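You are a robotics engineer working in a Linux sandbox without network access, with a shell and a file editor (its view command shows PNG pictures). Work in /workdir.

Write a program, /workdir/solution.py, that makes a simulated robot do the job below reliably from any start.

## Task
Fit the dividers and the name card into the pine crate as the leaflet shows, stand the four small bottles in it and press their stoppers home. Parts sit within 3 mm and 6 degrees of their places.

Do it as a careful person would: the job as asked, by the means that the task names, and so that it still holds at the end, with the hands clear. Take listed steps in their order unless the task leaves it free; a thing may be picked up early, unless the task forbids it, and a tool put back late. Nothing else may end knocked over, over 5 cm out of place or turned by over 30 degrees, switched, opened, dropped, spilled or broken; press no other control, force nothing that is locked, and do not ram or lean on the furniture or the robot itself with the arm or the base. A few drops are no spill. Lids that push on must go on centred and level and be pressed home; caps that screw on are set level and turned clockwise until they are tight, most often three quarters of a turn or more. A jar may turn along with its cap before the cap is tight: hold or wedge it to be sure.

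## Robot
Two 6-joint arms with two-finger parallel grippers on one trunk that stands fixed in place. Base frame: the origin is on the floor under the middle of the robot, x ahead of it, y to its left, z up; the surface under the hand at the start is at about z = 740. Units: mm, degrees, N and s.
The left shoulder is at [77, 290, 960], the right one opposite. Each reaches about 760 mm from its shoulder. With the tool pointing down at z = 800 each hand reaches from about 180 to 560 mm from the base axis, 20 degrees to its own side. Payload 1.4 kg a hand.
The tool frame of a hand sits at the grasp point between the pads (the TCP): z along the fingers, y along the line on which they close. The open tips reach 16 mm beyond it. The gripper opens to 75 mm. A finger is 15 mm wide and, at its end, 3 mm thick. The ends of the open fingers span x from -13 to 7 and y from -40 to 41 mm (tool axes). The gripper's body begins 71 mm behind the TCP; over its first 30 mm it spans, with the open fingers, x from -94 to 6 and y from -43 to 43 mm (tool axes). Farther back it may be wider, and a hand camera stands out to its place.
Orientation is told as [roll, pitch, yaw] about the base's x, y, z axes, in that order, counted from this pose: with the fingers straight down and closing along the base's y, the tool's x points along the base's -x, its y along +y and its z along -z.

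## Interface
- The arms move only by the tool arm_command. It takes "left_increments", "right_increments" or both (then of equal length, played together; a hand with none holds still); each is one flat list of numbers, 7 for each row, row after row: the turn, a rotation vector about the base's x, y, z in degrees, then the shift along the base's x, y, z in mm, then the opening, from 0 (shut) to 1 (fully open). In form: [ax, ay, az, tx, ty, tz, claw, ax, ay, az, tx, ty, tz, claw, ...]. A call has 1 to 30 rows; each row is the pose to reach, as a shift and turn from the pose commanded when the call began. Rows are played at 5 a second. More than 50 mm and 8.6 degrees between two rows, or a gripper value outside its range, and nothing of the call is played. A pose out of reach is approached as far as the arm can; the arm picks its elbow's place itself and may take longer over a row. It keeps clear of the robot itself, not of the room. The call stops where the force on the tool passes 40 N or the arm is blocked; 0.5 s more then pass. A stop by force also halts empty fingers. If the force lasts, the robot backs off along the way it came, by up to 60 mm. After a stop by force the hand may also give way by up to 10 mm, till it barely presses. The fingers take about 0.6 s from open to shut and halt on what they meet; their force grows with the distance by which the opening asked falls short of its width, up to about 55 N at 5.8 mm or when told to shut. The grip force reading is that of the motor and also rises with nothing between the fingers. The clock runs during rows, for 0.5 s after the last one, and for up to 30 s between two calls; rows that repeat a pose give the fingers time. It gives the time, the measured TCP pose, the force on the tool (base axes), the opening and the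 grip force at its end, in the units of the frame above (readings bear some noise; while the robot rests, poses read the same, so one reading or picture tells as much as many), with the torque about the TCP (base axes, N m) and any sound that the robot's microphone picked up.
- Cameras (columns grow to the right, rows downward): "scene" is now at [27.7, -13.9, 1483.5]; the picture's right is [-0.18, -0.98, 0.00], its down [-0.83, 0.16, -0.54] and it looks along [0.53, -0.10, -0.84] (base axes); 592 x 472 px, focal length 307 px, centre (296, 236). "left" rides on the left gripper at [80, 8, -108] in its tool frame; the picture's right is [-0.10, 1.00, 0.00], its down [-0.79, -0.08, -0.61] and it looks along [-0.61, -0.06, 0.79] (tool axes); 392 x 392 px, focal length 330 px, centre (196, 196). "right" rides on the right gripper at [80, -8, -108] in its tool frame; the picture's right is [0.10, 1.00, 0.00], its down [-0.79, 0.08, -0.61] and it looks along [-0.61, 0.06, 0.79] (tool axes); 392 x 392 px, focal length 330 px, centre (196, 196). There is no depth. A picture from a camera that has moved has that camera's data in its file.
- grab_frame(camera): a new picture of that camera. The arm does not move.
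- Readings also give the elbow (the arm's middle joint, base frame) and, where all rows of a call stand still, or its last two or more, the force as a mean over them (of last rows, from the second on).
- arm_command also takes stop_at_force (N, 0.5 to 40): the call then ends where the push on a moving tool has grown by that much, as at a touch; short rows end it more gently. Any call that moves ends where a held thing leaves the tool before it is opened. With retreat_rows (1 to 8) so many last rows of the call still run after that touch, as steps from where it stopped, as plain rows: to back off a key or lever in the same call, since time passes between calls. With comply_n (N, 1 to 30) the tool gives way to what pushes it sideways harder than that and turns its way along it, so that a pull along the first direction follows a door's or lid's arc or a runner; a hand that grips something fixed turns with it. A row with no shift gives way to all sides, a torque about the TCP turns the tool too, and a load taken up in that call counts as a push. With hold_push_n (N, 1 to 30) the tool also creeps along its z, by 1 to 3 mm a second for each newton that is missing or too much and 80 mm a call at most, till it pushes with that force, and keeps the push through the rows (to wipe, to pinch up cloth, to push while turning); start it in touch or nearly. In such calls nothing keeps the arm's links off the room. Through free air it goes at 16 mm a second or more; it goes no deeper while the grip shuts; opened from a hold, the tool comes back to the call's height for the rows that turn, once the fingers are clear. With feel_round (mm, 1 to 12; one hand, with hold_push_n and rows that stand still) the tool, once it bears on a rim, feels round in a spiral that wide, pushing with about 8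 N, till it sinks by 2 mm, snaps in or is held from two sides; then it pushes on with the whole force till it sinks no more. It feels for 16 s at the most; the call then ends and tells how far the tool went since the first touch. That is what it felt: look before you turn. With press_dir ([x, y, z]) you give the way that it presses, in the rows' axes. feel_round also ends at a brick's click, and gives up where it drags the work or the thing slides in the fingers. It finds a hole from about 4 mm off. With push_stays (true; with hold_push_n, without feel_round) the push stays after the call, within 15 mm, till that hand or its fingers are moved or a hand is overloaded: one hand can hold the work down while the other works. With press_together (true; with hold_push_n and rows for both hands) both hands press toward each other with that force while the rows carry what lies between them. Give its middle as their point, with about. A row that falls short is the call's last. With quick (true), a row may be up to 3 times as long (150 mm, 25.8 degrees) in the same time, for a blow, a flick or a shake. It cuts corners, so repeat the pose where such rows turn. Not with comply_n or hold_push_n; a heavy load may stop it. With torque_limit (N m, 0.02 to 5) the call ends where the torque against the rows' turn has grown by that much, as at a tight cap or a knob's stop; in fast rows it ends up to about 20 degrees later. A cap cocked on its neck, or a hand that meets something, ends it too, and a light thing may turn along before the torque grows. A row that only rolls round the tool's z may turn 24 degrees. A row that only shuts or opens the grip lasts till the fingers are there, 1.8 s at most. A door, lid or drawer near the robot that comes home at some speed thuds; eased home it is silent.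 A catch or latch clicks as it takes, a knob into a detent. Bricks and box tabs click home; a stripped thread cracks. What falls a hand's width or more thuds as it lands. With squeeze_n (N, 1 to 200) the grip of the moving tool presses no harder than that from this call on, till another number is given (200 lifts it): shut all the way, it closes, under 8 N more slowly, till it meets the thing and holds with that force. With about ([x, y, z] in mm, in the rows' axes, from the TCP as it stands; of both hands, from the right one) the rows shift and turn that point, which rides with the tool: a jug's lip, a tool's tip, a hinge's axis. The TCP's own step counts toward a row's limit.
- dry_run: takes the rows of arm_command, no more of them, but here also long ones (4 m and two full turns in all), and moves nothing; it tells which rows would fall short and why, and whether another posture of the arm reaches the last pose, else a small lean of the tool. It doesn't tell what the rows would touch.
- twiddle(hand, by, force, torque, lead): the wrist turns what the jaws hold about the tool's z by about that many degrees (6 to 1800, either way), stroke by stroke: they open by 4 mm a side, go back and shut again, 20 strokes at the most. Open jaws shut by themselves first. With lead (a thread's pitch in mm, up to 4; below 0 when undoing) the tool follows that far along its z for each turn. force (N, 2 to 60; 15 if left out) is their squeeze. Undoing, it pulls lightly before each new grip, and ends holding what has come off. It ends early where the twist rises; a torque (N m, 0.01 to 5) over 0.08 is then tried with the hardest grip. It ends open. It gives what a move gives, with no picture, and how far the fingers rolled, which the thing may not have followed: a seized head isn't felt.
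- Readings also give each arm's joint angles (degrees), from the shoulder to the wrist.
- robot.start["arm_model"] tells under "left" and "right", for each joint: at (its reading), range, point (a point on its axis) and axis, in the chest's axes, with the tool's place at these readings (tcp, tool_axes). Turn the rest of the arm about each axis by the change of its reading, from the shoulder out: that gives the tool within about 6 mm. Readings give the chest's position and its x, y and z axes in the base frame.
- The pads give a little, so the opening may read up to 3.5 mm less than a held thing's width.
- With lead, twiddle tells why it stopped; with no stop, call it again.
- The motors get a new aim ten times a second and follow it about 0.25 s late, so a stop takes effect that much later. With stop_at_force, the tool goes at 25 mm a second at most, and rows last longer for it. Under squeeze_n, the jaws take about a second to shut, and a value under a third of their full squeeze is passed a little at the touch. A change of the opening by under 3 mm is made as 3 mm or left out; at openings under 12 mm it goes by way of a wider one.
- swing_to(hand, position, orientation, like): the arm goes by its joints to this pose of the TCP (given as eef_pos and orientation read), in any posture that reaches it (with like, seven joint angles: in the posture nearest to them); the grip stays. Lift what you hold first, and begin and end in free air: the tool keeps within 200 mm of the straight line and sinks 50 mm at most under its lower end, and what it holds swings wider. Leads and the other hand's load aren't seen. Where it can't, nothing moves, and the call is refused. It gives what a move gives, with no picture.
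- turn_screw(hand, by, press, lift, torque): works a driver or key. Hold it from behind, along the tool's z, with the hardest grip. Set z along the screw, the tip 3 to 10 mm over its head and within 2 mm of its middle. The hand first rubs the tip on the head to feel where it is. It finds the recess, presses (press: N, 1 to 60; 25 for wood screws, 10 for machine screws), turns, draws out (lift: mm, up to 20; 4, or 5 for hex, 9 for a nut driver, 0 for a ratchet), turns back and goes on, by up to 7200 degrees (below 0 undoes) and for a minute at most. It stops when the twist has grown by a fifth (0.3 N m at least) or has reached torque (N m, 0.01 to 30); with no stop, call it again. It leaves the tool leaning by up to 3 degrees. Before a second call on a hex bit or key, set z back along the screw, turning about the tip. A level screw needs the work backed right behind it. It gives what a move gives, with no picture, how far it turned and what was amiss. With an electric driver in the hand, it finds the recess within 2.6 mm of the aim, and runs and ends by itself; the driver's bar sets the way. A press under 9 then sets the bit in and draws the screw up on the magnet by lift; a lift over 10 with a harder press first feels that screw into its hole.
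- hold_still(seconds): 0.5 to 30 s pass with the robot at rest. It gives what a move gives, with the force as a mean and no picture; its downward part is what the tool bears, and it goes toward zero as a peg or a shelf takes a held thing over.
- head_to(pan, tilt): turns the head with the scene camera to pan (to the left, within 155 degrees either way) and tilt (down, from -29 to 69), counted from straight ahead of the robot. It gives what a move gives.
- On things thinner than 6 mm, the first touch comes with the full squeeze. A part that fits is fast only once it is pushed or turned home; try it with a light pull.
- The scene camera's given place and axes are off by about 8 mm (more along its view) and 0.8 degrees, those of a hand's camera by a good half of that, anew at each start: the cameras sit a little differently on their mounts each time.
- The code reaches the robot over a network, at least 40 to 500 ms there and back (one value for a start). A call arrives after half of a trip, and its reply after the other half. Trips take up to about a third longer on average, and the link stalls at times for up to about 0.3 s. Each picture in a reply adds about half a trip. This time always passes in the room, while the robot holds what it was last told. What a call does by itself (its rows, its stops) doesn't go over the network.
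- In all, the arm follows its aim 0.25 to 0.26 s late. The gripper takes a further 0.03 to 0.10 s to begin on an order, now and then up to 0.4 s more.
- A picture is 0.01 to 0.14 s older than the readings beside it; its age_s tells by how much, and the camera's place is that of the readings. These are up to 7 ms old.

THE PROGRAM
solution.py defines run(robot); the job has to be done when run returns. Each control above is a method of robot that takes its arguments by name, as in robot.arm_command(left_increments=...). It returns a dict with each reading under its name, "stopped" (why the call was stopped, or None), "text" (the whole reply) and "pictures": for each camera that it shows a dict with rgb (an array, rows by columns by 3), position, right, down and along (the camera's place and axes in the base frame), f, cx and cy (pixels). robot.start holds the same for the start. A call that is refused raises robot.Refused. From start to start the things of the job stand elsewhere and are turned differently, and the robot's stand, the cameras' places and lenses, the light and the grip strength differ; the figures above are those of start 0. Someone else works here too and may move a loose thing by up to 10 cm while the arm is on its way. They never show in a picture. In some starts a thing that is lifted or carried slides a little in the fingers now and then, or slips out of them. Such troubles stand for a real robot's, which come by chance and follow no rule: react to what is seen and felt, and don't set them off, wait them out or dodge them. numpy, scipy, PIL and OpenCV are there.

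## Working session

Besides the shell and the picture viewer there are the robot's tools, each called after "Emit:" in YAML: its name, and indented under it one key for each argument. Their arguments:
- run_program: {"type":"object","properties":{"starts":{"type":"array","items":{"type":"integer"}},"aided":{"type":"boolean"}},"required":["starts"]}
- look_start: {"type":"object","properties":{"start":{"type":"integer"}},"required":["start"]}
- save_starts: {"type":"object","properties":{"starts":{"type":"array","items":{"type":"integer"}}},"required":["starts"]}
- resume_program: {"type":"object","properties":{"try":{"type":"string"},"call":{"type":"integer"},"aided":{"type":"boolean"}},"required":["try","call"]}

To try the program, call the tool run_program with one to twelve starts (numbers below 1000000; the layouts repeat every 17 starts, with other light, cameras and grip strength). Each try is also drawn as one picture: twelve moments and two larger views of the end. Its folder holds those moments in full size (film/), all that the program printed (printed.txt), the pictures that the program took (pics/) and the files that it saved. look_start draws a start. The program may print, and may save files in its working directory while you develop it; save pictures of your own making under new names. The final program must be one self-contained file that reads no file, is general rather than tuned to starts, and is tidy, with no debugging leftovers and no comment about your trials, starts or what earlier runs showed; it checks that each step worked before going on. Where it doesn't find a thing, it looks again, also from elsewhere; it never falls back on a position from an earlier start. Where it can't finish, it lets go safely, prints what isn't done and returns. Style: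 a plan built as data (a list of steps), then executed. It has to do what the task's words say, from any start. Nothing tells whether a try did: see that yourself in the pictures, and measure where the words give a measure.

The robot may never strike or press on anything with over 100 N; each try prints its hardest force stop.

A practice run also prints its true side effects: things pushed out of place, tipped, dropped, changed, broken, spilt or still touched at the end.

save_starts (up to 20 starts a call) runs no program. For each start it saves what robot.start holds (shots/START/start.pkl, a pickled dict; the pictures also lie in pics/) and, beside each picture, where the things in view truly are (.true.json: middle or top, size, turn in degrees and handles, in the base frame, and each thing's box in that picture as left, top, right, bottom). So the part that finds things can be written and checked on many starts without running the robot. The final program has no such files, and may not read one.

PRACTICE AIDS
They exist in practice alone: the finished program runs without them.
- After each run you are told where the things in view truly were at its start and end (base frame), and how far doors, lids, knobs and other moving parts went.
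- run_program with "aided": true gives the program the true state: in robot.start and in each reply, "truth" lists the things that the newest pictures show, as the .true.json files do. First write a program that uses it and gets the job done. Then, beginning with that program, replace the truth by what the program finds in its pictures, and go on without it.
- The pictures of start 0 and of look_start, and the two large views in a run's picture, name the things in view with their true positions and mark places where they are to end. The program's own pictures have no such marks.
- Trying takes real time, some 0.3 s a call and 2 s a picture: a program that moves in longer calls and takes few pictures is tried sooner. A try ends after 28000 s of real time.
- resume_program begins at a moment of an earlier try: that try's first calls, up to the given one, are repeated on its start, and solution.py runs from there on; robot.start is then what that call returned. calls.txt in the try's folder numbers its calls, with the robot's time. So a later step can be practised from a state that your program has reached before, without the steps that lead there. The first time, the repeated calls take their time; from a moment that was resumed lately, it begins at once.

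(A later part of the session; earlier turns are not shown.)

```bash
cd /workdir; cat src/e2_finding.py src/f_rig.py src/g_grasps.py
```

```text
# ---------------------------------------------------------------------- finding things

Find = namedtuple("Find", "pose score")
WORK_AREA = (-215, 215, -720, 480)  # in the board's frame
# Samples of a bottle's picture: height on its axis, offset across it, and the weights of pink and of pale glass
STENCIL = np.array([(z, side * r, 1 / 24, 0) for z, r in ((94, 16), (100, 16), (106, 16), (112, 14), (118, 12), (124, 10), (130, 7), (136, 5))
                    for side in (-1, 0, 1)]
                   + [(z, side * r, -1 / 20, 0) for z, r in ((95, 30), (110, 29), (125, 27), (140, 24), (170, 5)) for side in (-1, 1)]
                   + [(z, side * 9, 0, 1 / 20) for z in (172, 178, 184, 190) for side in (-1, 1)]
                   + [(z, side * 10, 1 / 80, 0) for z in (10, 30, 50, 70) for side in (-1, 1)])
STOPPER_SKIN = np.array([(r * np.cos(a), r * np.sin(a), z) for r, z in ((4, 0), (8.9, 5), (8.9, 11), (12, 19), (14.4, 25), (10, 31), (5, 31))
                         for a in np.radians(np.arange(0, 360, 36))])


def ramp(value, low, high):
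    return np.clip((value - low) / (high - low), 0, 1)


def find_board(view):
    """The board's pose, roughly: the green rectangle on the table."""
    x, y = np.meshgrid(np.arange(100, 900, 4.0), np.arange(-800, 800, 4.0))
    pixels = view.project(np.dstack([x, y, np.full(x.shape, BOARD_Z)]))
    redness, seen = view.lookup(view.tints[..., 0], pixels), view.lookup(view.free, pixels) > 0
    green = seen & (redness < np.percentile(redness[seen], [6, 50]) @ (0.6, 0.4))
    green = cv2.morphologyEx(green.astype(np.uint8), cv2.MORPH_OPEN, np.ones((3, 3)))
    _, patch, stats, _ = cv2.connectedComponentsWithStats(green)
    green = (green > 0) & (stats[patch, 4] > 0.15 * stats[1:, 4].max(initial=0))
    if green.sum() < 4000:
        raise Trouble("the work board is not in view")
    (x, y), (width, height), angle = cv2.minAreaRect(np.c_[x[green], y[green]].astype(np.float32))
    return shift(x, y, BOARD_Z) @ spin("z", (angle + 90 * (width > height) + 90) % 180 - 90)


def anchor(view):
    """Fit the board and the crate on it to a picture from the head: the board's pose and the camera's error."""
    rough = find_board(view)

    def poses(x):
        return view.pose @ motion(x[:6]), moved(rough, [0, 0, x[6], x[7], x[8], 0])

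    terms = [Term(view, BOARD, poses, []), Term(view, CRATE, poses, [])]
    spread = np.array([0.6, 0.6, 0.6, 5, 5, 9, 2, 30, 30])
    starts = [slide(terms[1], spread, 20) + 9 * depth * np.eye(9)[5] for depth in (-1.5, 0, 1.5)]
    best = max([fit(terms, spread, 18)] + [fit(terms, spread, 7, start) for start in starts], key=lambda f: sum(f.count))
    if min(best.support) < 0.65:
        raise Trouble("the crate was not found on the board")
    return poses(best.x)[1], motion(best.x[:6])


def board_tint(views, room):
    """The tint of the board in these pictures; other colours are told from it."""
    points = apply(room.board, [(x, y, 1) for x in range(-140, 141, 20) for y in range(-280, 381, 20)])
    solids = Solids(room.solids(grown=True))
    return np.median(np.concatenate([v.lookup(v.tints, v.project(points[v.shows(points, solids)])) for v in views]), 0)


def places(room, pitch, near=None, within=0.0):
    """A grid of points on the table and the board."""
    x, y = np.meshgrid(np.arange(*WORK_AREA[:2], pitch), np.arange(*WORK_AREA[2:], pitch))
    points = apply(room.board, np.c_[x.ravel(), y.ravel(), np.zeros(x.size)])
    if near is not None:
        points = points[norm(points[:, :2] - near[:2]) < within]
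    points[:, 2] = room.ground(points)
    return points


def peaks(points, scores, apart, count):
    """Indices of the best scores, no two of them closer than apart."""
    scores, found = scores.copy(), []
    while len(found) < count and scores.max(initial=0) > 0:
        found.append(np.argmax(scores))
        scores[norm(points - points[found[-1]]) < apart] = 0
    return found


def lying(shape, heading, lean=None):
    """Pose of a bottle or stopper that lies on its side, with its middle over the origin."""
    lean = lean or (90 if shape is BOTTLE else 77)
    pose = spin("z", heading) @ spin("y", lean) @ shift(z=-(BOTTLE_HEIGHT if shape is BOTTLE else STOPPER_HEIGHT) / 2)
    return shift(z=-lowest(shape, pose)) @ pose


def lowest(shape, pose):
    """Height of the lowest point of a part that is made of cylinders."""
    return min((pose @ s.pose)[2, 3] - s.half[2] * abs(pose[2, 2]) - s.half[0] * norm(pose[2, :2]) for s in shape.solids)


STOPPER_RESTS = [np.eye(4), shift(z=STOPPER_HEIGHT) @ spin("x", 180)] + [lying(STOPPER, a) for a in range(0, 360, 30)]


def find_bottles(view, tint, room, known, near=None, within=0.0):
    """Bottles in the picture other than the known things, by the pink of their filling."""
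    tints, eye = view.tints - tint, place_of(view.pose)
    classes = np.dstack([ramp(tints @ (1, 1, 0), 0.54, 0.72), ramp(norm(tints[..., :2] - (0.18, 0.07)), 0.13, 0.06)])
    solids = [s for thing in known for s in thing.solids()]
    classes[view.cover([s for thing in known if thing.shape in (BOTTLE, CARD) for s in thing.solids(grown=2)])] = 0
    classes[view.free == 0] = 0

    def scores(poses):
        axis = poses[:, None, :3, 2]
        spine = place_of(poses)[:, None] + STENCIL[:, :1] * axis
        pixels = view.project(spine + STENCIL[:, 1:2] * unit(np.cross(axis, spine - eye)))
        return (view.lookup(classes, pixels) * STENCIL[:, 2:]).sum((1, 2)) / 1.4

    standing = shift(*places(room, 3.0, near, within).T)
    fallen = shift(*places(room, 7.0, near, within + 40).T)
    fallen = fallen[view.lookup(classes[..., 0], view.project(place_of(fallen) + 25 * UP)) > 0.1]
    groups = [standing, np.concatenate([fallen @ lying(BOTTLE, heading) for heading in range(0, 360, 10)])]
    groups = [poses[view.lookup(classes[..., 0], view.project(apply(poses, [(0, 0, 112)])[:, 0])) > 0.3] for poses in groups]
    finds = []
    while len(finds) < 4:
        tried = []
        for poses, on_side in zip(groups, (False, True)):
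            spines = apply(poses, [(0, 0, 30), (0, 0, 110)])
            free = Solids(solids).distance(spines).min(1, initial=1e3) > 18
            for k in peaks(spines.reshape(-1, 6), scores(poses) * free - 0.25, 14, 4):
                pose, result = refine(view, BOTTLE, poses[k], [0.3, 0.3, 0.3 + 6 * on_side, 6, 6, 2], 6, solids)
                score = (scores(pose[None])[0] + result.support[0]) / 2 * min(1, result.count[0] / 40)
                tried.append(Find(pose, score - (0.02 if view.arm else 0.12) * on_side))
        best = max(tried, key=lambda find: find.score, default=None)
        if best is None or best.score < 0.48:
            break
        finds.append(best)
        bottle = Thing("bottle", BOTTLE, best.pose)
        solids = solids + bottle.solids()
        classes[view.cover(bottle.solids(grown=1))] = 0
    return finds


def find_stoppers(view, tint, room, known, near=None, within=0.0):
    """Stoppers in the picture other than the known things, by the dark rims of their caps."""
    solids, eye = [s for thing in known for s in thing.solids()], place_of(view.pose)
    block = Solid(room.board @ STOPPER_BLOCK.pose, STOPPER_BLOCK.half, False)
    points = places(room, 3.0, near, within) + 20 * UP
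    points = points[view.lookup(view.free, view.project(points)) > 0]
    points = points[Solids(solids + [block]).distance(points - 6 * UP) > 9]
    tints = view.tints - tint
    darkest = cv2.erode(tints[..., 2], np.ones((3, 3))) if view.arm else tints[..., 2]
    grey = ramp(norm(tints[..., :2] - (0.33, 0.17)), 0.22, 0.12)
    points = points[view.lookup(cv2.dilate(grey, np.ones((25, 25))), view.project(points)) > 0.5]
    ray = unit(points - eye)
    across = unit(np.cross(ray, UP))
    spokes = sum(f(np.radians(np.arange(0, 360, 30)))[:, None] * axis[:, None]
                 for f, axis in ((np.cos, across), (np.sin, np.cross(ray, across))))
    *inner, outer = (view.project(points[:, None] + radius * spokes) for radius in (6, 9, 11.5, 14, 21))
    depth = view.lookup(darkest, outer) - np.min([view.lookup(darkest, pixels) for pixels in inner], 0)
    contrast = ramp(depth + norm(view.lookup(tints, outer)[..., :2] - (0.33, 0.17)), 0.06, 0.3)
    scores = (contrast * np.maximum(view.lookup(grey, inner[0]), view.lookup(grey, inner[2]))).mean(1)
    finds = []
    for k in peaks(points, scores - 0.45, 10, 8 if view.arm else 30):
        tried = []
        for rest in STOPPER_RESTS[:None if view.arm else 1]:
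            cap = apply(rest, [(0, 0, 25)])[0]
            pose = shift(*(points[k] + ray[k] * (cap[2] - 20) / ray[k, 2] - cap)) @ rest
            tried.append(weigh_stopper(view, tint, pose, 7, solids))
            if tried[0].score > 0.75:
                break
        pose, score = max(tried, key=lambda find: find.score)
        if not view.arm:
            middle = view.lookup(tints, view.project(apply(pose, [(0, 0, 26)])))[0]
            score = (score + scores[k]) / 2 * ramp(middle[2], 0.3, -0.2) * ramp(norm(middle[:2] - (0.33, 0.17)), 0.5, 0.15)
        finds.append(Find(pose, score))
    kept = []
    for find in sorted(finds, key=lambda find: -find.score):
        if find.score > 0.55 and Solids(solids + [block]).distance(apply(find.pose, [(0, 0, 22)])) > 10:
            kept.append(find)
            solids = solids + Thing("stopper", STOPPER, find.pose).solids()
    return kept


def weigh_stopper(view, tint, pose, reach, screens):
    """Fit a stopper near this pose. It scores by its outline, less where cap and cork have the wrong colours."""
    on_side = 45 < lean_of(pose) < 135
    pose, result = refine(view, STOPPER, pose, [0.3 + 3 * on_side] * 2 + [0.3 + 20 * on_side, 6, 6, 2.5], reach, screens)
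    points = apply(pose, STOPPER_SKIN)
    seen = view.shows(points, Solids(screens + Thing("stopper", STOPPER, pose).solids()))
    corky = ramp(view.lookup(view.tints, view.project(points))[:, 1] - tint[1], 0.06, -0.08)
    wrong = abs(corky - (STOPPER_SKIN[:, 2] < CORK_LENGTH))[seen]
    return Find(pose, result.support[0] * min(1, result.count[0] / 30) - bool(view.arm) * wrong.sum() / max(len(wrong), 1))


# ---------------------------------------------------------------------- moving, looking

FRICTION = np.array([0.28, 0.5, 0.5, 0.42, 0.42, 0.35])  # degrees by which each joint may trail its command
FADING = np.array([2.1, -1.85, 1.6, -1.35, 1.1, -0.9, 0.7, -0.5, 0.3, 0])
PARKED = np.array([55.0, 0, -10, 80, 0, 0])
BOTTLE_WEIGHT, BOTTLE_BALANCE = 3.55, (0, 0, 70)
FULL_SQUEEZE, LIGHT_SQUEEZE = 200, 12


class Rig:
    """The robot's motions and pictures."""

    def __init__(self, robot):
        self.robot = robot
        self.arms = [Arm(side, robot.start) for side in ("left", "right")]
        self.room = Room(self.arms)
        self.head_error = np.eye(4)
        self.heard = ""

    def command(self, control, **arguments):
        try:
            reply = getattr(self.robot, control)(**arguments)
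        except self.robot.Refused as refusal:
            raise Trouble(f"{control} was refused: {refusal}")
        if "left_eef_pos" in reply:
            for arm in self.arms:
                arm.read(reply)
        self.heard += str(reply.get("heard") or "")
        return reply

    def play(self, arm, angles, **options):
        """Command the arm through these postures, one a row."""
        rows, last = [], arm.aim
        for pose in joint_frames(arm.base, np.clip(np.atleast_2d(angles), *(LIMITS + [[0.1], [-0.1]])))[6]:
            step = difference(pose, last)
            rows += list(between(last, pose, int(max(norm(step[:3]) / 8, norm(step[3:]) / 45)) + 1))
            last = pose
        for chunk in np.array_split(np.array(rows), (len(rows) - 1) // 30 + 1):
            increments = np.c_[difference(chunk, arm.aim), np.full(len(chunk), arm.claw)]
            reply = self.command("arm_command", **{arm.side + "_increments": increments.ravel().tolist()}, **options)
            arm.aim = chunk[-1]
            if reply["stopped"]:
                arm.aim, arm.goal = arm.reading, arm.angles
                raise Trouble(f"the {arm.side} arm was stopped: {reply['stopped']}")

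    def lead(self, arm, angles):
        """The command at which the arm, with its load, comes to rest at these angles."""
        return angles - arm.weight * yielding(arm, angles, apply(arm.grip, [BOTTLE_BALANCE])[0]) if arm.weight else angles

    def follow(self, arm, path, pitch=34.0):
        rows = []
        for a, b in zip(path, path[1:]):
            rows += [*along_path(a, b, pitch), b]
        self.play(arm, self.lead(arm, np.array(rows + [path[-1]])))
        arm.goal, arm.trim = path[-1], np.zeros(3)

    def travel(self, arm, goal):
        """Take the arm to a posture by a free way; the other arm makes room if it must."""
        if joint_room(goal) < 0:
            raise Trouble(f"out of the {arm.side} arm's reach")
        other, load = self.room.other(arm), arm.held and (arm.held.shape, arm.grip)
        crowded = self.room.clearance(arm, goal, load=load)[0] < min(15, self.room.clearance(arm, goal, load=load, alone=True)[0])
        path = None if crowded else self.room.route(arm, goal)
        if path is None and not self.parked(other):
            self.park(other)
            path = self.room.route(arm, goal)
        if path is None:
            raise Trouble(f"no free way for the {arm.side} arm")
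        self.follow(arm, path)

    def parked(self, arm):
        return sweep(arm.angles, PARKED * (arm.sign, 1, 1, 1, 1, 1)) < 40

    def park(self, arm):
        if not self.parked(arm):
            path = self.room.route(arm, PARKED * (arm.sign, 1, 1, 1, 1, 1))
            if path is None:
                raise Trouble(f"no free way out for the {arm.side} arm")
            self.follow(arm, path)

    def glide(self, arm, tools, pitch=8.0, shake=0.0, calm=0.0, pivot=(0, 0, 0)):
        """Move the tool along straight lines through these poses, pitch mm a row.

        A dither frees the joints from their friction: shake is its strength on the way, and calm
        that with which it begins to fade at the end. It leaves the pivot (tool frame) nearly still.
        """
        last, rows = arm.tool(arm.goal), []
        for tool in tools:
            step = difference(tool, last)
            rows += list(between(last, tool, int(max(norm(step[3:]), 4 * norm(step[:3])) / pitch) + 1))
            last = tool
        angles, goal = arm.solve(shift(*arm.trim) @ rows), arm.solve(last)
        if joint_room(np.r_[angles, [goal]]).min() < -1:
            raise Trouble(f"out of the {arm.side} arm's reach")
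        fading = FADING[abs(FADING) <= 2.1 * calm]
        dither = np.r_[-1.6 * shake * (-1.0) ** np.arange(len(angles))[::-1] * np.sign(fading[0] + 1e-9), fading]
        angles = np.r_[angles, [angles[-1]] * len(fading)]
        self.play(arm, self.lead(arm, angles) + np.outer(dither, quiet_dither(arm, angles[-1], pivot)))
        arm.goal = goal

    def settle(self, arm, tool, pivot=(0, 0, 0), within=0.9, shake=0.0):
        """Bring the tool to this pose in free air, trimming the command until the pivot rests there."""
        for _ in range(4):
            self.glide(arm, [tool], pitch=5, shake=shake, calm=1, pivot=pivot)
            lag = self.lag(arm, pivot)
            arm.trim = np.clip(arm.trim - 0.5 * lag, -5, 5)
            if norm(lag * (1, 1, 0.3)) < within:
                return

    def lag(self, arm, point=(0, 0, 0)):
        """How far a point of the hand is from where it was sent."""
        return (apply(arm.tool(), [point]) - apply(arm.tool(arm.goal), [point]))[0]

    def set_fingers(self, arm, opening, rows=4, squeeze=FULL_SQUEEZE):
        if (arm.claw, arm.squeeze) != (opening / WIDEST, squeeze):
            arm.claw, arm.squeeze = opening / WIDEST, squeeze
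            self.play(arm, [joint_angles(arm.base, arm.aim)] * rows, squeeze_n=squeeze)

    def view(self, arm):
        """A new picture from a hand's camera."""
        picture = self.command("grab_frame", camera=arm.side)["pictures"][arm.side]
        other = self.room.other(arm)
        view = View(picture, arm.tool() @ arm.mount, other.balls(other.angles, other.opening), arm)
        view.mask_fingers()
        return view

    def overview(self):
        """A new picture from the head's camera."""
        picture = self.command("grab_frame", camera="scene")["pictures"]["scene"]
        centres, radii = map(np.concatenate, zip(*(arm.balls(arm.angles, arm.opening) for arm in self.arms)))
        return View(picture, camera_pose(picture) @ self.head_error, (centres, radii + 8))


def yielding(arm, angles, point):
    """Degrees by which the joints give way to one newton that pulls down on a point of the hand."""
    return weight_torques(joint_frames(arm.base, angles), [(6, point, 1.0)]) / STIFFNESS


def quiet_dither(arm, angles, pivot):
    """The pattern of joint steps, each as large as its friction, that moves the pivot least."""
    patterns = np.array(list(itertools.product((1,), *[(1, -1)] * 5))) * FRICTION
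    points = apply(joint_frames(arm.base, np.r_[[angles], angles + patterns])[6], [pivot])[:, 0]
    return patterns[np.argmin(norm(points[1:] - points[0]))]


# ---------------------------------------------------------------------- choosing grasps

Grip = namedtuple("Grip", "pose width opening cost seats")  # pose: the part's in the tool frame; seats: fit for the last move
Grasp = namedtuple("Grasp", "arm grip pick place score")
STANDOFF, LIFT = 55.0, 30.0
AT_EASE = 14.0  # the score from which a grasp is taken without looking for another way


def grip_at(point, heading, tilt, pinch, *details):
    """Fingers that lean forward by tilt and meet the part's point at pinch mm beyond the TCP."""
    tool = shift(*point) @ spin("z", heading) @ spin("y", -tilt) @ FINGERS_DOWN @ shift(1.0, 0, -pinch)
    return Grip(inverse(tool), *details)


@functools.lru_cache(None)
def grips_of(shape):
    if shape is BOTTLE:
        return ([grip_at((0, 0, 179), 0, tilt, 2, 2 * COLLAR_RADIUS, 52, abs(tilt - 25) / 12, True) for tilt in range(5, 61, 5)]
                + [grip_at((0, 0, 80), 0, tilt, 4, 51, WIDEST, 6, False) for tilt in range(50, 76, 5)])
    if shape is STOPPER:
        return ([grip_at((0, 0, 25.5), 0, tilt, 8, 2 * CAP_RADIUS, 50, abs(tilt - 25) / 10, True) for tilt in range(10, 61, 5)]
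                + [grip_at((0, 0, 25), 0, tilt, 8, 2 * CAP_RADIUS, 50, 4, False) for tilt in (-60, -45, -30, -15, 0, 75, 90)]
                + [grip_at((0, 0, 8), 0, side * tilt, 10, 2 * CORK_RADIUS, 44, 5, False) for side in (1, -1) for tilt in (120, 135, 150, 165)])
    offsets, depth = ((0, 12, -12), 1) if shape is CARD else ((30, -30, -42), 5)
    return [grip_at((0, -side * offset, shape.height - depth), 90 * side, tilt, 0, 2 * shape.solids[0].half[0], 30,
                    abs(tilt) / 8 + (abs(offset) > 40), True)
            for side in (1, -1) for offset in offsets for tilt in (-20, -10, 0, 10, 20, 30, 40, 45, 50, 55)]


def equivalents(shape, pose, taking):
    """The poses that the part may as well be said to have, and their costs."""
    turns = np.arange(0, 360, 10) if shape in NAMES else np.array([0] if shape is CARD or taking else [0, 180])
    poses = pose @ spin("z", turns)
    return poses, 25 * abs(poses[:, 2, 1])


def rate_grips(room, thing, pose, rise, taking, grips=()):
    """For each arm and grip: how well it takes the part from, or brings it to, this pose, and at which equivalent pose.

    To take a plate that stands far off, the hand may be turned against it; that jams it far less about the upright.
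    """
    grips, screens = grips or grips_of(thing.shape), Solids(room.solids([thing]))
    poses, costs = equivalents(thing.shape, pose, taking)
    scores, best = np.full((2, len(grips)), -np.inf), np.zeros((2, len(grips), 4, 4))
    for (i, arm), (k, grip) in itertools.product(enumerate(room.arms), enumerate(grips)):
        tools = poses @ inverse(grip.pose)
        steep = tools[:, 2, 2] < -0.3
        if not steep.any() or thing.shape is BOTTLE and grip.seats and lean_of(pose) > 45:
            continue
        tools, ease = tools[steep], -costs[steep]
        stations = np.stack([tools, tools @ shift(z=-STANDOFF), shift(z=rise) @ tools], 1)
        if taking:
            ease -= 12 * screens.hide(thing.middle, place_of(stations[:, 1] @ arm.mount))
        if taking and thing.shape not in NAMES:
            stations = within_reach(arm, stations)
            ease -= abs(turn_of(stations[:, 0] @ inverse(tools))) @ (3, 3, 0.7)
        angles = arm.solve(stations)
        room_left, elbow = joint_room(angles).min(1), angles[..., 2].min(1)
        ease += 1.5 * np.minimum(room_left, 8) - abs(angles[:, 0, 4:]).sum(1) / 40 - np.maximum(-38 - elbow, 0) / 3
        tried = [n for n in np.argsort(-np.nan_to_num(ease, nan=-1e3))[:14] if room_left[n] > 2 and elbow[n] > STRETCHED]
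        if tried:
            gaps = room.clearance(arm, angles[tried].reshape(-1, 6), grip.opening, [thing], alone=True).reshape(-1, 3).min(1)
            rating = np.where(gaps > 1.5, ease[tried] + 4 * np.sqrt(gaps.clip(0, 25)), -np.inf)
            scores[i, k], best[i, k] = rating.max() - grip.cost, poses[steep][tried[np.argmax(rating)]]
    return scores, best


def best_grasp(room, thing, source, target, seating):
    """The best arm and grip among those rated for both ends."""
    grips = grips_of(thing.shape)
    both = np.minimum(source[0], target[0]) + 0.3 * np.maximum(source[0], target[0])
    both[:, [seating and not grip.seats for grip in grips]] = -np.inf
    i, k = np.unravel_index(np.argmax(both), both.shape)
    return Grasp(room.arms[i], grips[k], source[1][i, k], target[1][i, k], both[i, k])


def free_spots(room, thing, count):
    """Places on the board with room around them."""
    points = places(room, 15.0)
    local = apply(inverse(room.board), points)
    points = points[(abs(local[:, :2]) < BOARD_SOLID.half[:2] - 35).all(1) & (local[:, 1] < -150 - 40 * (thing.shape is BOTTLE))]
    block = Solid(room.board @ STOPPER_BLOCK.pose, STOPPER_BLOCK.half, False)
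    gaps = Solids(room.solids([thing]) + [block]).distance(points + 15 * UP)
    return points[peaks(points, np.where(gaps > 42, gaps.clip(0, 90) - abs(points[:, 1]) / 30, 0), 55, count)]


def plan_relay(room, thing, target):
    """The best grasp that brings a part to a free spot from which it gets to its rated target, if it has one."""
    source = rate_grips(room, thing, thing.pose, LIFT, True)
    rests = [shift(*spot) for spot in free_spots(room, thing, 8)]
    if thing.shape is STOPPER and lean_of(thing.pose) > 45:
        rests += [spot @ shift(z=2) @ lying(STOPPER, heading, 95) for spot in rests[:4] for heading in range(0, 360, 30)]
    grasps = []
    for rest in rests:
        rated = rate_grips(room, thing, rest, LIFT, False)
        grasp = best_grasp(room, thing, source, rated, False)
        if target and np.isfinite(grasp.score):
            if lean_of(rest) > 45:
                rated = rate_grips(room, thing, at_rest(room, thing.shape, rest), LIFT, True)
            onward = best_grasp(room, thing, rated, target, True).score
            grasp = grasp._replace(score=min(grasp.score, max(onward, -20 - lean_of(rest) / 10)))
        grasps.append(grasp)
    return max(grasps, key=lambda grasp: grasp.score, default=Grasp(*[None] * 4, -np.inf))


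def at_rest(room, shape, pose):
    """How a bottle or stopper that is let go in this pose comes to stand or lie."""
    upright = lean_of(pose) < 30
    point = apply(pose, [(0, 0, 0 if upright else shape.height / 2)])
    place = shift(*point[0, :2], room.ground(point)[0])
    return place if upright else place @ lying(shape, np.degrees(np.arctan2(pose[1, 2], pose[0, 2])))
```

```bash
cd /workdir; cat src/h_survey.py src/j_plan.py
```

```text
# ------------------------------------------------------------- calibrating and measuring

HEAD_POSES = [(-2, 58), (-10, 55), (6, 61)]
HAND_PLAY, HEAD_PLAY = np.repeat([0.5, 3.0], 3), np.repeat([0.05, 1.0], 3)
RIM_POINTS = np.array([(x, y, RIM_Z + 1) for x in (-60, 0, 60) for y in (-70, 0, 70)])


class Surveyor(Rig):
    """Finds the things, calibrates the arms, and measures where a part is."""

    def __init__(self, robot):
        super().__init__(robot)
        self.crate, self.beginnings = None, 0
        self.lost = []  # places where a thing was missed

    def calibrated(self):
        return all(arm.tint is not None for arm in self.arms)

    def start(self):
        """Clear the view, map the table and calibrate both hands."""
        for arm in self.arms:
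            if not self.beginnings:
                parked = PARKED * (arm.sign, 1, 1, 1, 1, 1)
                self.follow(arm, [arm.angles, np.r_[arm.angles[0], parked[1:]], parked])
        pan, tilt = HEAD_POSES[self.beginnings % len(HEAD_POSES)]
        self.beginnings += 1
        self.command("head_to", pan=pan, tilt=tilt)
        self.head_error = np.eye(4)
        self.room.board, self.head_error = anchor(self.overview())
        self.crate = Thing("crate", CRATE, self.room.board)
        self.room.things = [self.crate] + [Thing(name, shape, self.room.board @ shift(*spot)) for name, shape, spot in RACKS]
        self.survey(self.overview(), BOTTLE, STOPPER)
        for arm in self.arms:
            self.calibrate(arm)
            self.park(arm)

    def calibrate(self, arm):
        """Look at the crate from several postures, and fit the camera's mount and the arm's errors."""
        arm.mount, arm.sightings, views = fit_mount(arm.rated_mount, [self.view(arm)]), [], []
        while len(views) < 7 and (len(views) < 4 or len(arm.sightings) < 4):
            postures, shown = self.room.viewpoints(arm, apply(self.crate.pose, RIM_POINTS), (230, 340), [self.crate])
            if (shown > 0.7).sum() < 10:
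                postures, shown = self.room.viewpoints(arm, apply(self.crate.pose, RIM_POINTS), (320, 450), [self.crate])
            postures = postures[shown >= min(0.75, shown.max(initial=0) - 0.1)]
            if not len(postures):
                break
            novelty = norm(postures[:, None] - [view.angles for view in views]).clip(0, 70).min(1) if views else 0
            self.travel(arm, postures[np.argmax(novelty - 0.02 * sweep(postures, arm.angles))])
            views.append(self.view(arm))
            arm.mount = fit_mount(arm.rated_mount, views)
            for _ in range(2):
                sightings = [self.sight(view, wide=len(arm.sightings) < 2) for view in views]
                best = max(support for support, _ in sightings)
                arm.sightings = [sighting for support, sighting in sightings if support > max(0.62, best - 0.14)]
                if arm.sightings:
                    arm.calibrate()
        say('cal', arm.side, np.array([s for s, _ in sightings]))
        if len(arm.sightings) < 2:
            raise Trouble(f"the {arm.side} hand's camera could not make out the crate")
        for view in views:
            view.pose = arm.tool(view.angles) @ arm.mount
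        arm.tint = board_tint(views, self.room)

    def sight(self, view, wide):
        """The camera's pose by the crate in its picture, with the support for it."""
        view.mask_fingers()
        camera = view.arm.tool(view.angles) @ view.arm.mount
        spread = np.repeat([2.5, 12], 3) * (1 if wide else 0.5)
        term = Term(view, CRATE, lambda x: (moved(camera, x), self.crate.pose), self.room.solids([self.crate]))
        best = max(fit([term], spread, 10, slide(term, spread, 70 if wide else 40)), fit([term], spread, 20 if wide else 10),
                   fit([term], spread, 4), key=lambda f: f.count[0])
        weight = np.linalg.cholesky(np.linalg.inv(best.covariance + np.diag(np.repeat([0.2, 0.7], 3) ** 2))).T
        return best.support[0] * (best.count[0] > 70), (view.angles, moved(camera, best.x), weight)

    def all_of(self, shape):
        return [thing for thing in self.room.things if thing.shape is shape]

    def loose(self, shape):
        return [thing for thing in self.all_of(shape) if not thing.seat and all(arm.held is not thing for arm in self.arms)]

    def survey(self, view, *shapes):
        """Bring the loose bottles or stoppers up to date with a picture. Gives the places of doubtful finds."""
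        SAVE("survey", self, view, shapes)
        room, doubtful = self.room, []
        tint = view.arm.tint if view.arm else board_tint([view], room)
        for shape in shapes:
            unconfirmed = self.loose(shape)
            known = [thing for thing in room.things if thing not in unconfirmed and (shape is STOPPER or thing.shape is not STOPPER)]
            finds = (find_bottles if shape is BOTTLE else find_stoppers)(view, tint, room, known)
            seen = [Thing(NAMES[shape], shape, find.pose, 6) for find in finds if shape is BOTTLE or self.trusted(view, find)]
            doubtful += [place_of(find.pose) for find in finds if shape is STOPPER and not self.trusted(view, find)]
            say('survey', view.arm and view.arm.side, [(np.round(place_of(f.pose)), round(lean_of(f.pose)), round(f.score, 2)) for f in finds])
            for new in sorted(seen, key=lambda new: min((norm(new.middle - old.middle) for old in unconfirmed), default=0)):
                old = min(unconfirmed, key=lambda old: norm(new.middle - old.middle), default=None)
                apart, complete = norm(new.middle - old.middle) if old else np.inf, len(self.all_of(shape)) == 4
                if apart < (130 if complete else 25):
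                    unconfirmed.remove(old)
                    if apart > (10 if shape is BOTTLE else 25) or view.arm:
                        old.pose, old.doubt = new.pose, new.doubt
                        say('updated', old.name, round(apart))
                elif not complete:
                    room.things.append(new)
        return doubtful

    def trusted(self, view, find):
        """Whether a stopper that was found needs no closer look."""
        if view.arm:
            return find.score > 0.7
        return find.score > 0.85 and all(norm((place_of(find.pose) - place)[:2]) > 20 for place in self.lost)

    def search(self, shape, count=4, within=np.inf):
        """Look for bottles or stoppers, within this far of the crate, until so many are known.

        The head looks first; then the hands do, first where the head is unsure or blind or a thing was missed.
        """
        for arm in self.arms:
            self.park(arm)
        view = self.overview()
        doubtful = self.survey(view, shape)
        points = places(self.room, 25.0, place_of(self.crate.pose), within) + 20 * UP
        chances = np.where(view.shows(points, Solids(self.room.solids())), 1.0, 5.0)
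        chances *= (Solids(self.room.solids()).distance(points) > 12) * np.where(points[:, 1] < self.room.board[1, 3] + 100, 1, 0.1)
        for place in self.lost[-2:]:
            chances[norm((points - place)[:, :2]) < 115] += 8
        for place in doubtful:
            chances[np.argmin(norm(points - place))] += 100 * (norm(points - place).min() < 40)
        near = norm(points[:, None] - points) < 75
        for _ in range(14):
            if len(self.all_of(shape)) >= count or (near @ chances).max() < 5:
                return
            patch = near[np.argmax(near @ chances)] & (chances > 0)
            target = points[patch][np.argsort(-chances[patch])[:3 if chances[patch].max() > 50 else 20]]
            for arm in sorted(self.arms, key=lambda arm: norm(target.mean(0) - place_of(arm.base))):
                if self.look_at(arm, target, (220, 330), elevation=60):
                    view = self.view(arm)
                    self.survey(view, shape)
                    chances[view.shows(points, Solids(self.room.solids(grown=True))) & (norm(points - place_of(view.pose)) < 380)] *= 0.1
                    break
            chances[patch] *= 0.5

    def look_at(self, arm, points, distances, without=(), eyes=(), elevation=38):
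        """Bring a hand's camera to where it sees these points, from another side than these eyes. Tells whether it could."""
        middle, choices = points.mean(0), []
        for limits in (distances, (distances[1], 450)):
            postures, shown = self.room.viewpoints(arm, points, limits, without)
            rays = place_of(arm.tool(postures) @ arm.mount) - middle
            crossing = np.min([norm(np.cross(unit(rays), unit(eye - middle))) for eye in eyes], 0) if len(eyes) else 0
            slant = abs(np.degrees(np.arcsin(unit(rays)[:, 2])) - elevation)
            ratings = 4 * shown + crossing - slant / 50 - norm(rays) / 300 - sweep(postures, arm.angles) / 2000
            choices += list(zip(ratings, shown, postures))
            if shown.max(initial=0) > 0.8:
                break
        for _, shown, posture in sorted(choices, key=lambda choice: -choice[0])[:4]:
            path = self.room.route(arm, posture) if shown > 0.3 else None
            if path is not None:
                say('look', arm.side, len(choices), round(shown, 2), (place_of(arm.tool(posture) @ arm.mount) - middle).round())
                self.set_fingers(arm, WIDEST)
                self.follow(arm, path)
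                arm.nudge = np.eye(4)
                return True
        return False

    def gauge(self, views, subjects, reach, by_crate=True, steady=False):
        """Fit things (each with its spread) to pictures and adopt the result. Tells whether the first was made out.

        By the crate, the cameras' poses are fitted too; else the things are placed as the one hand sees them.
        Steady: the last result is changed only a little, unless the pictures clearly ask for more.
        """
        SAVE("gauge", self, views, subjects, reach, by_crate, steady)
        spreads = {**{view: HAND_PLAY if view.arm else HEAD_PLAY for view in views if by_crate}, **subjects}
        keys, spread = list(spreads), np.concatenate(list(spreads.values()))
        mounts = {view: view.arm.tool(view.angles) if view.arm else view.pose for view in views}
        latest = {view.arm: view for view in views if view.arm}
        holders = {arm.held: arm for arm in self.arms}
        tools = {arm: arm.tool() for arm in self.arms}

        def share(key, x):
            return x.reshape(-1, 6)[keys.index(key)] if key in spreads else np.zeros(6)

        def camera(view, x):
            return moved(mounts[view], share(view, x)) @ (view.arm.mount if view.arm else np.eye(4))

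        def pose(thing, x):
            arm = holders.get(thing)
            if arm:
                return moved(tools[arm], share(latest.get(arm), x)) @ motion(share(thing, x)) @ arm.grip
            return moved(thing.pose, share(thing, x))

        def term(view, thing):
            screens = [s for other in self.room.things if other is not thing for s in other.solids(pose(other, 0 * spread))]
            return Term(view, thing.shape, lambda x: (camera(view, x), pose(thing, x)), screens + self.room.fixtures())

        shown = list(subjects) + [self.crate] * by_crate
        terms = [term(view, thing) for thing in shown for view in views]
        result = max(fit(terms, spread, reach / 2), fit(terms, spread, 1.6, snap(terms, spread, reach)), key=lambda f: sum(f.count))
        if steady:
            calm = fit(terms, spread / 4, 1.6)
            result = calm if sum(calm.count[:len(views)]) > 0.9 * sum(result.count[:len(views)]) else result
        counts = np.reshape(result.count, (len(shown), -1))
        supports = counts.sum(1) / (counts / np.reshape(result.support, counts.shape).clip(0.01)).sum(1).clip(30)
        say('gauge', [t.name for t in shown], 'calm' * (steady and result is calm), 'n', counts.tolist(), 'sup', supports, 'x', result.x.reshape(-1, 6).round(1).tolist())
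        DEBUG(views, [(t.shape, t.poses(result.x), t.screens, t.view) for t in terms])
        if supports[0] < 0.45:
            return False
        for thing, support in zip(subjects, supports):
            if support >= 0.45:
                thing.pose = pose(thing, result.x)
                if thing in holders:
                    holders[thing].grip = motion(share(thing, result.x)) @ holders[thing].grip
        for arm, view in latest.items():
            arm.nudge = about(place_of(mounts[view]), share(view, result.x)) @ arm.nudge
        return True


def fit_mount(mount, views):
    """The camera's pose on its hand, by the fingers in its pictures."""
    terms = []
    for view in views:
        bare = View(view.picture, np.eye(4))
        bare.free[int(0.78 * len(bare.free)):] = 0
        terms.append(Term(bare, Fingers(view.opening), lambda x: (moved(mount, x), np.eye(4)), []))
    spread = np.array([0.25, 0.25, 0.25, 4.2, 2.6, 4.8])
    fits = [fit(terms, spread, 3), fit(terms, spread, 10), fit(terms, spread, 5, slide(terms[-1], spread, 30))]
    return moved(mount, max(fits, key=lambda f: sum(f.support)).x)


# ------------------------------------------------------------------------------ the plan

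Step = namedtuple("Step", "title action check seats tries", defaults=((), 8))
CELLS = [("back left", (1, 1)), ("back right", (1, -1)), ("front left", (-1, 1)), ("front right", (-1, -1))]
DEPTH = RIM_Z - FLOOR_Z


def way_down(*edges, rest=-1.0):
    """Legs that lead straight down past edges at these heights."""
    return [Leg(AIM, (0, 0, edges[0] + 5)), *[Leg(PASS, (0, 0, edge - 8)) for edge in edges], Leg(LAND, (0, 0, rest))]


def way_into_cell(outward):
    """A bottle keeps off the divider until it is past its top, and then off the crate's wall."""
    wide, narrow = 2.0 * outward, -0.5 * outward
    return [Leg(AIM, (wide, 0, DIVIDER_HEIGHT + 5)), Leg(PASS, (wide, 0, DIVIDER_HEIGHT - 7)), Leg(PASS, (narrow, 0, DEPTH + 4)),
            Leg(PASS, (narrow, 0, DEPTH - 9)), Leg(AIM, (0, 0, 6)), Leg(LAND, (0, 0, -2))]


PLATE_SEATS = [Seat("long divider", LONG_DIVIDER, shift(z=FLOOR_Z), way_down(DEPTH)),
               Seat("short divider", SHORT_DIVIDER, shift(z=FLOOR_Z) @ spin("z", 90), way_down(DIVIDER_HEIGHT, DEPTH, DIVIDER_HEIGHT / 2)),
               Seat("name card", CARD, shift(POCKET_X, 0, POCKET_FLOOR_Z), way_down(POCKET_TOP_Z - POCKET_FLOOR_Z))]
BOTTLE_SEATS = [Seat(f"{name} bottle", BOTTLE, shift(*np.multiply(signs, CELL), FLOOR_Z), way_into_cell(signs[0])) for name, signs in CELLS]
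STOPPER_SEATS = [Seat(f"stopper of the {bottle.name}", STOPPER, bottle.pose @ shift(z=BOTTLE_HEIGHT - CORK_LENGTH), way_down(CORK_LENGTH, rest=4))
                 for bottle in BOTTLE_SEATS]


def plan():
    """The job, in the order of the leaflet."""
    steps = [Step("map the table and calibrate the hands", Job.start, Job.calibrated)]
    steps += [Step(f"fit the {seat.name}", Job.fit_part, Job.fitted, (seat,)) for seat in PLATE_SEATS]
    steps += [Step("have all stoppers within reach", Job.free_stoppers, Job.stoppers_at_hand, tries=3)]
    steps += [Step(f"stand the {seat.name} in the crate", Job.fit_part, Job.fitted, (seat,)) for seat in BOTTLE_SEATS]
    for seat in STOPPER_SEATS:
        steps += [Step(f"put in the {seat.name}", Job.fit_part, Job.fitted, (seat,)),
                  Step(f"press home the {seat.name}", Job.press, Job.pressed, (seat,), 4)]
    return steps + [Step("look over the bottles", Job.review, Job.reviewed, (BOTTLE_SEATS[-1],), 3),
                    Step("clear the hands", Job.clear, Job.cleared)]


def execute(job, steps):
    """Work on the first step whose check fails. One that has used up its tries ends the job, unless its part is in."""
    tries, troubled = Counter(), False

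    def passed(step):
        return step.check(job, *step.seats) or (tries[step.title] >= step.tries and job.calibrated() and all(map(job.occupant, step.seats)))

    while True:
        step = next(itertools.filterfalse(passed, steps), None)
        if step is None or tries[step.title] >= step.tries:
            return
        SAVE("step", job)
        say("=====", step.title)
        tries[step.title] += 1
        try:
            if troubled:
                job.recover()
            troubled = False
            step.action(job, *step.seats)
        except Trouble as trouble:
            print(f"Trouble in '{step.title}': {trouble}")
            say("TROUBLE", trouble)
            troubled = True


def finish(job, steps):
    """Leave the hands empty and clear, and tell what is not done."""
    for action in (job.recover, job.let_go, job.clear):
        try:
            if not job.cleared():
                action()
        except Trouble as trouble:
            print(f"Trouble in clearing the hands: {trouble}")
    undone = [step.title for step in steps if not (job.calibrated() and step.check(job, *step.seats))]
    print("Not done: " + "; ".join(undone) if undone else "The crate is complete.")


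def run(robot):
    job, steps = Job(robot), plan()
    execute(job, steps)
    finish(job, steps)
```

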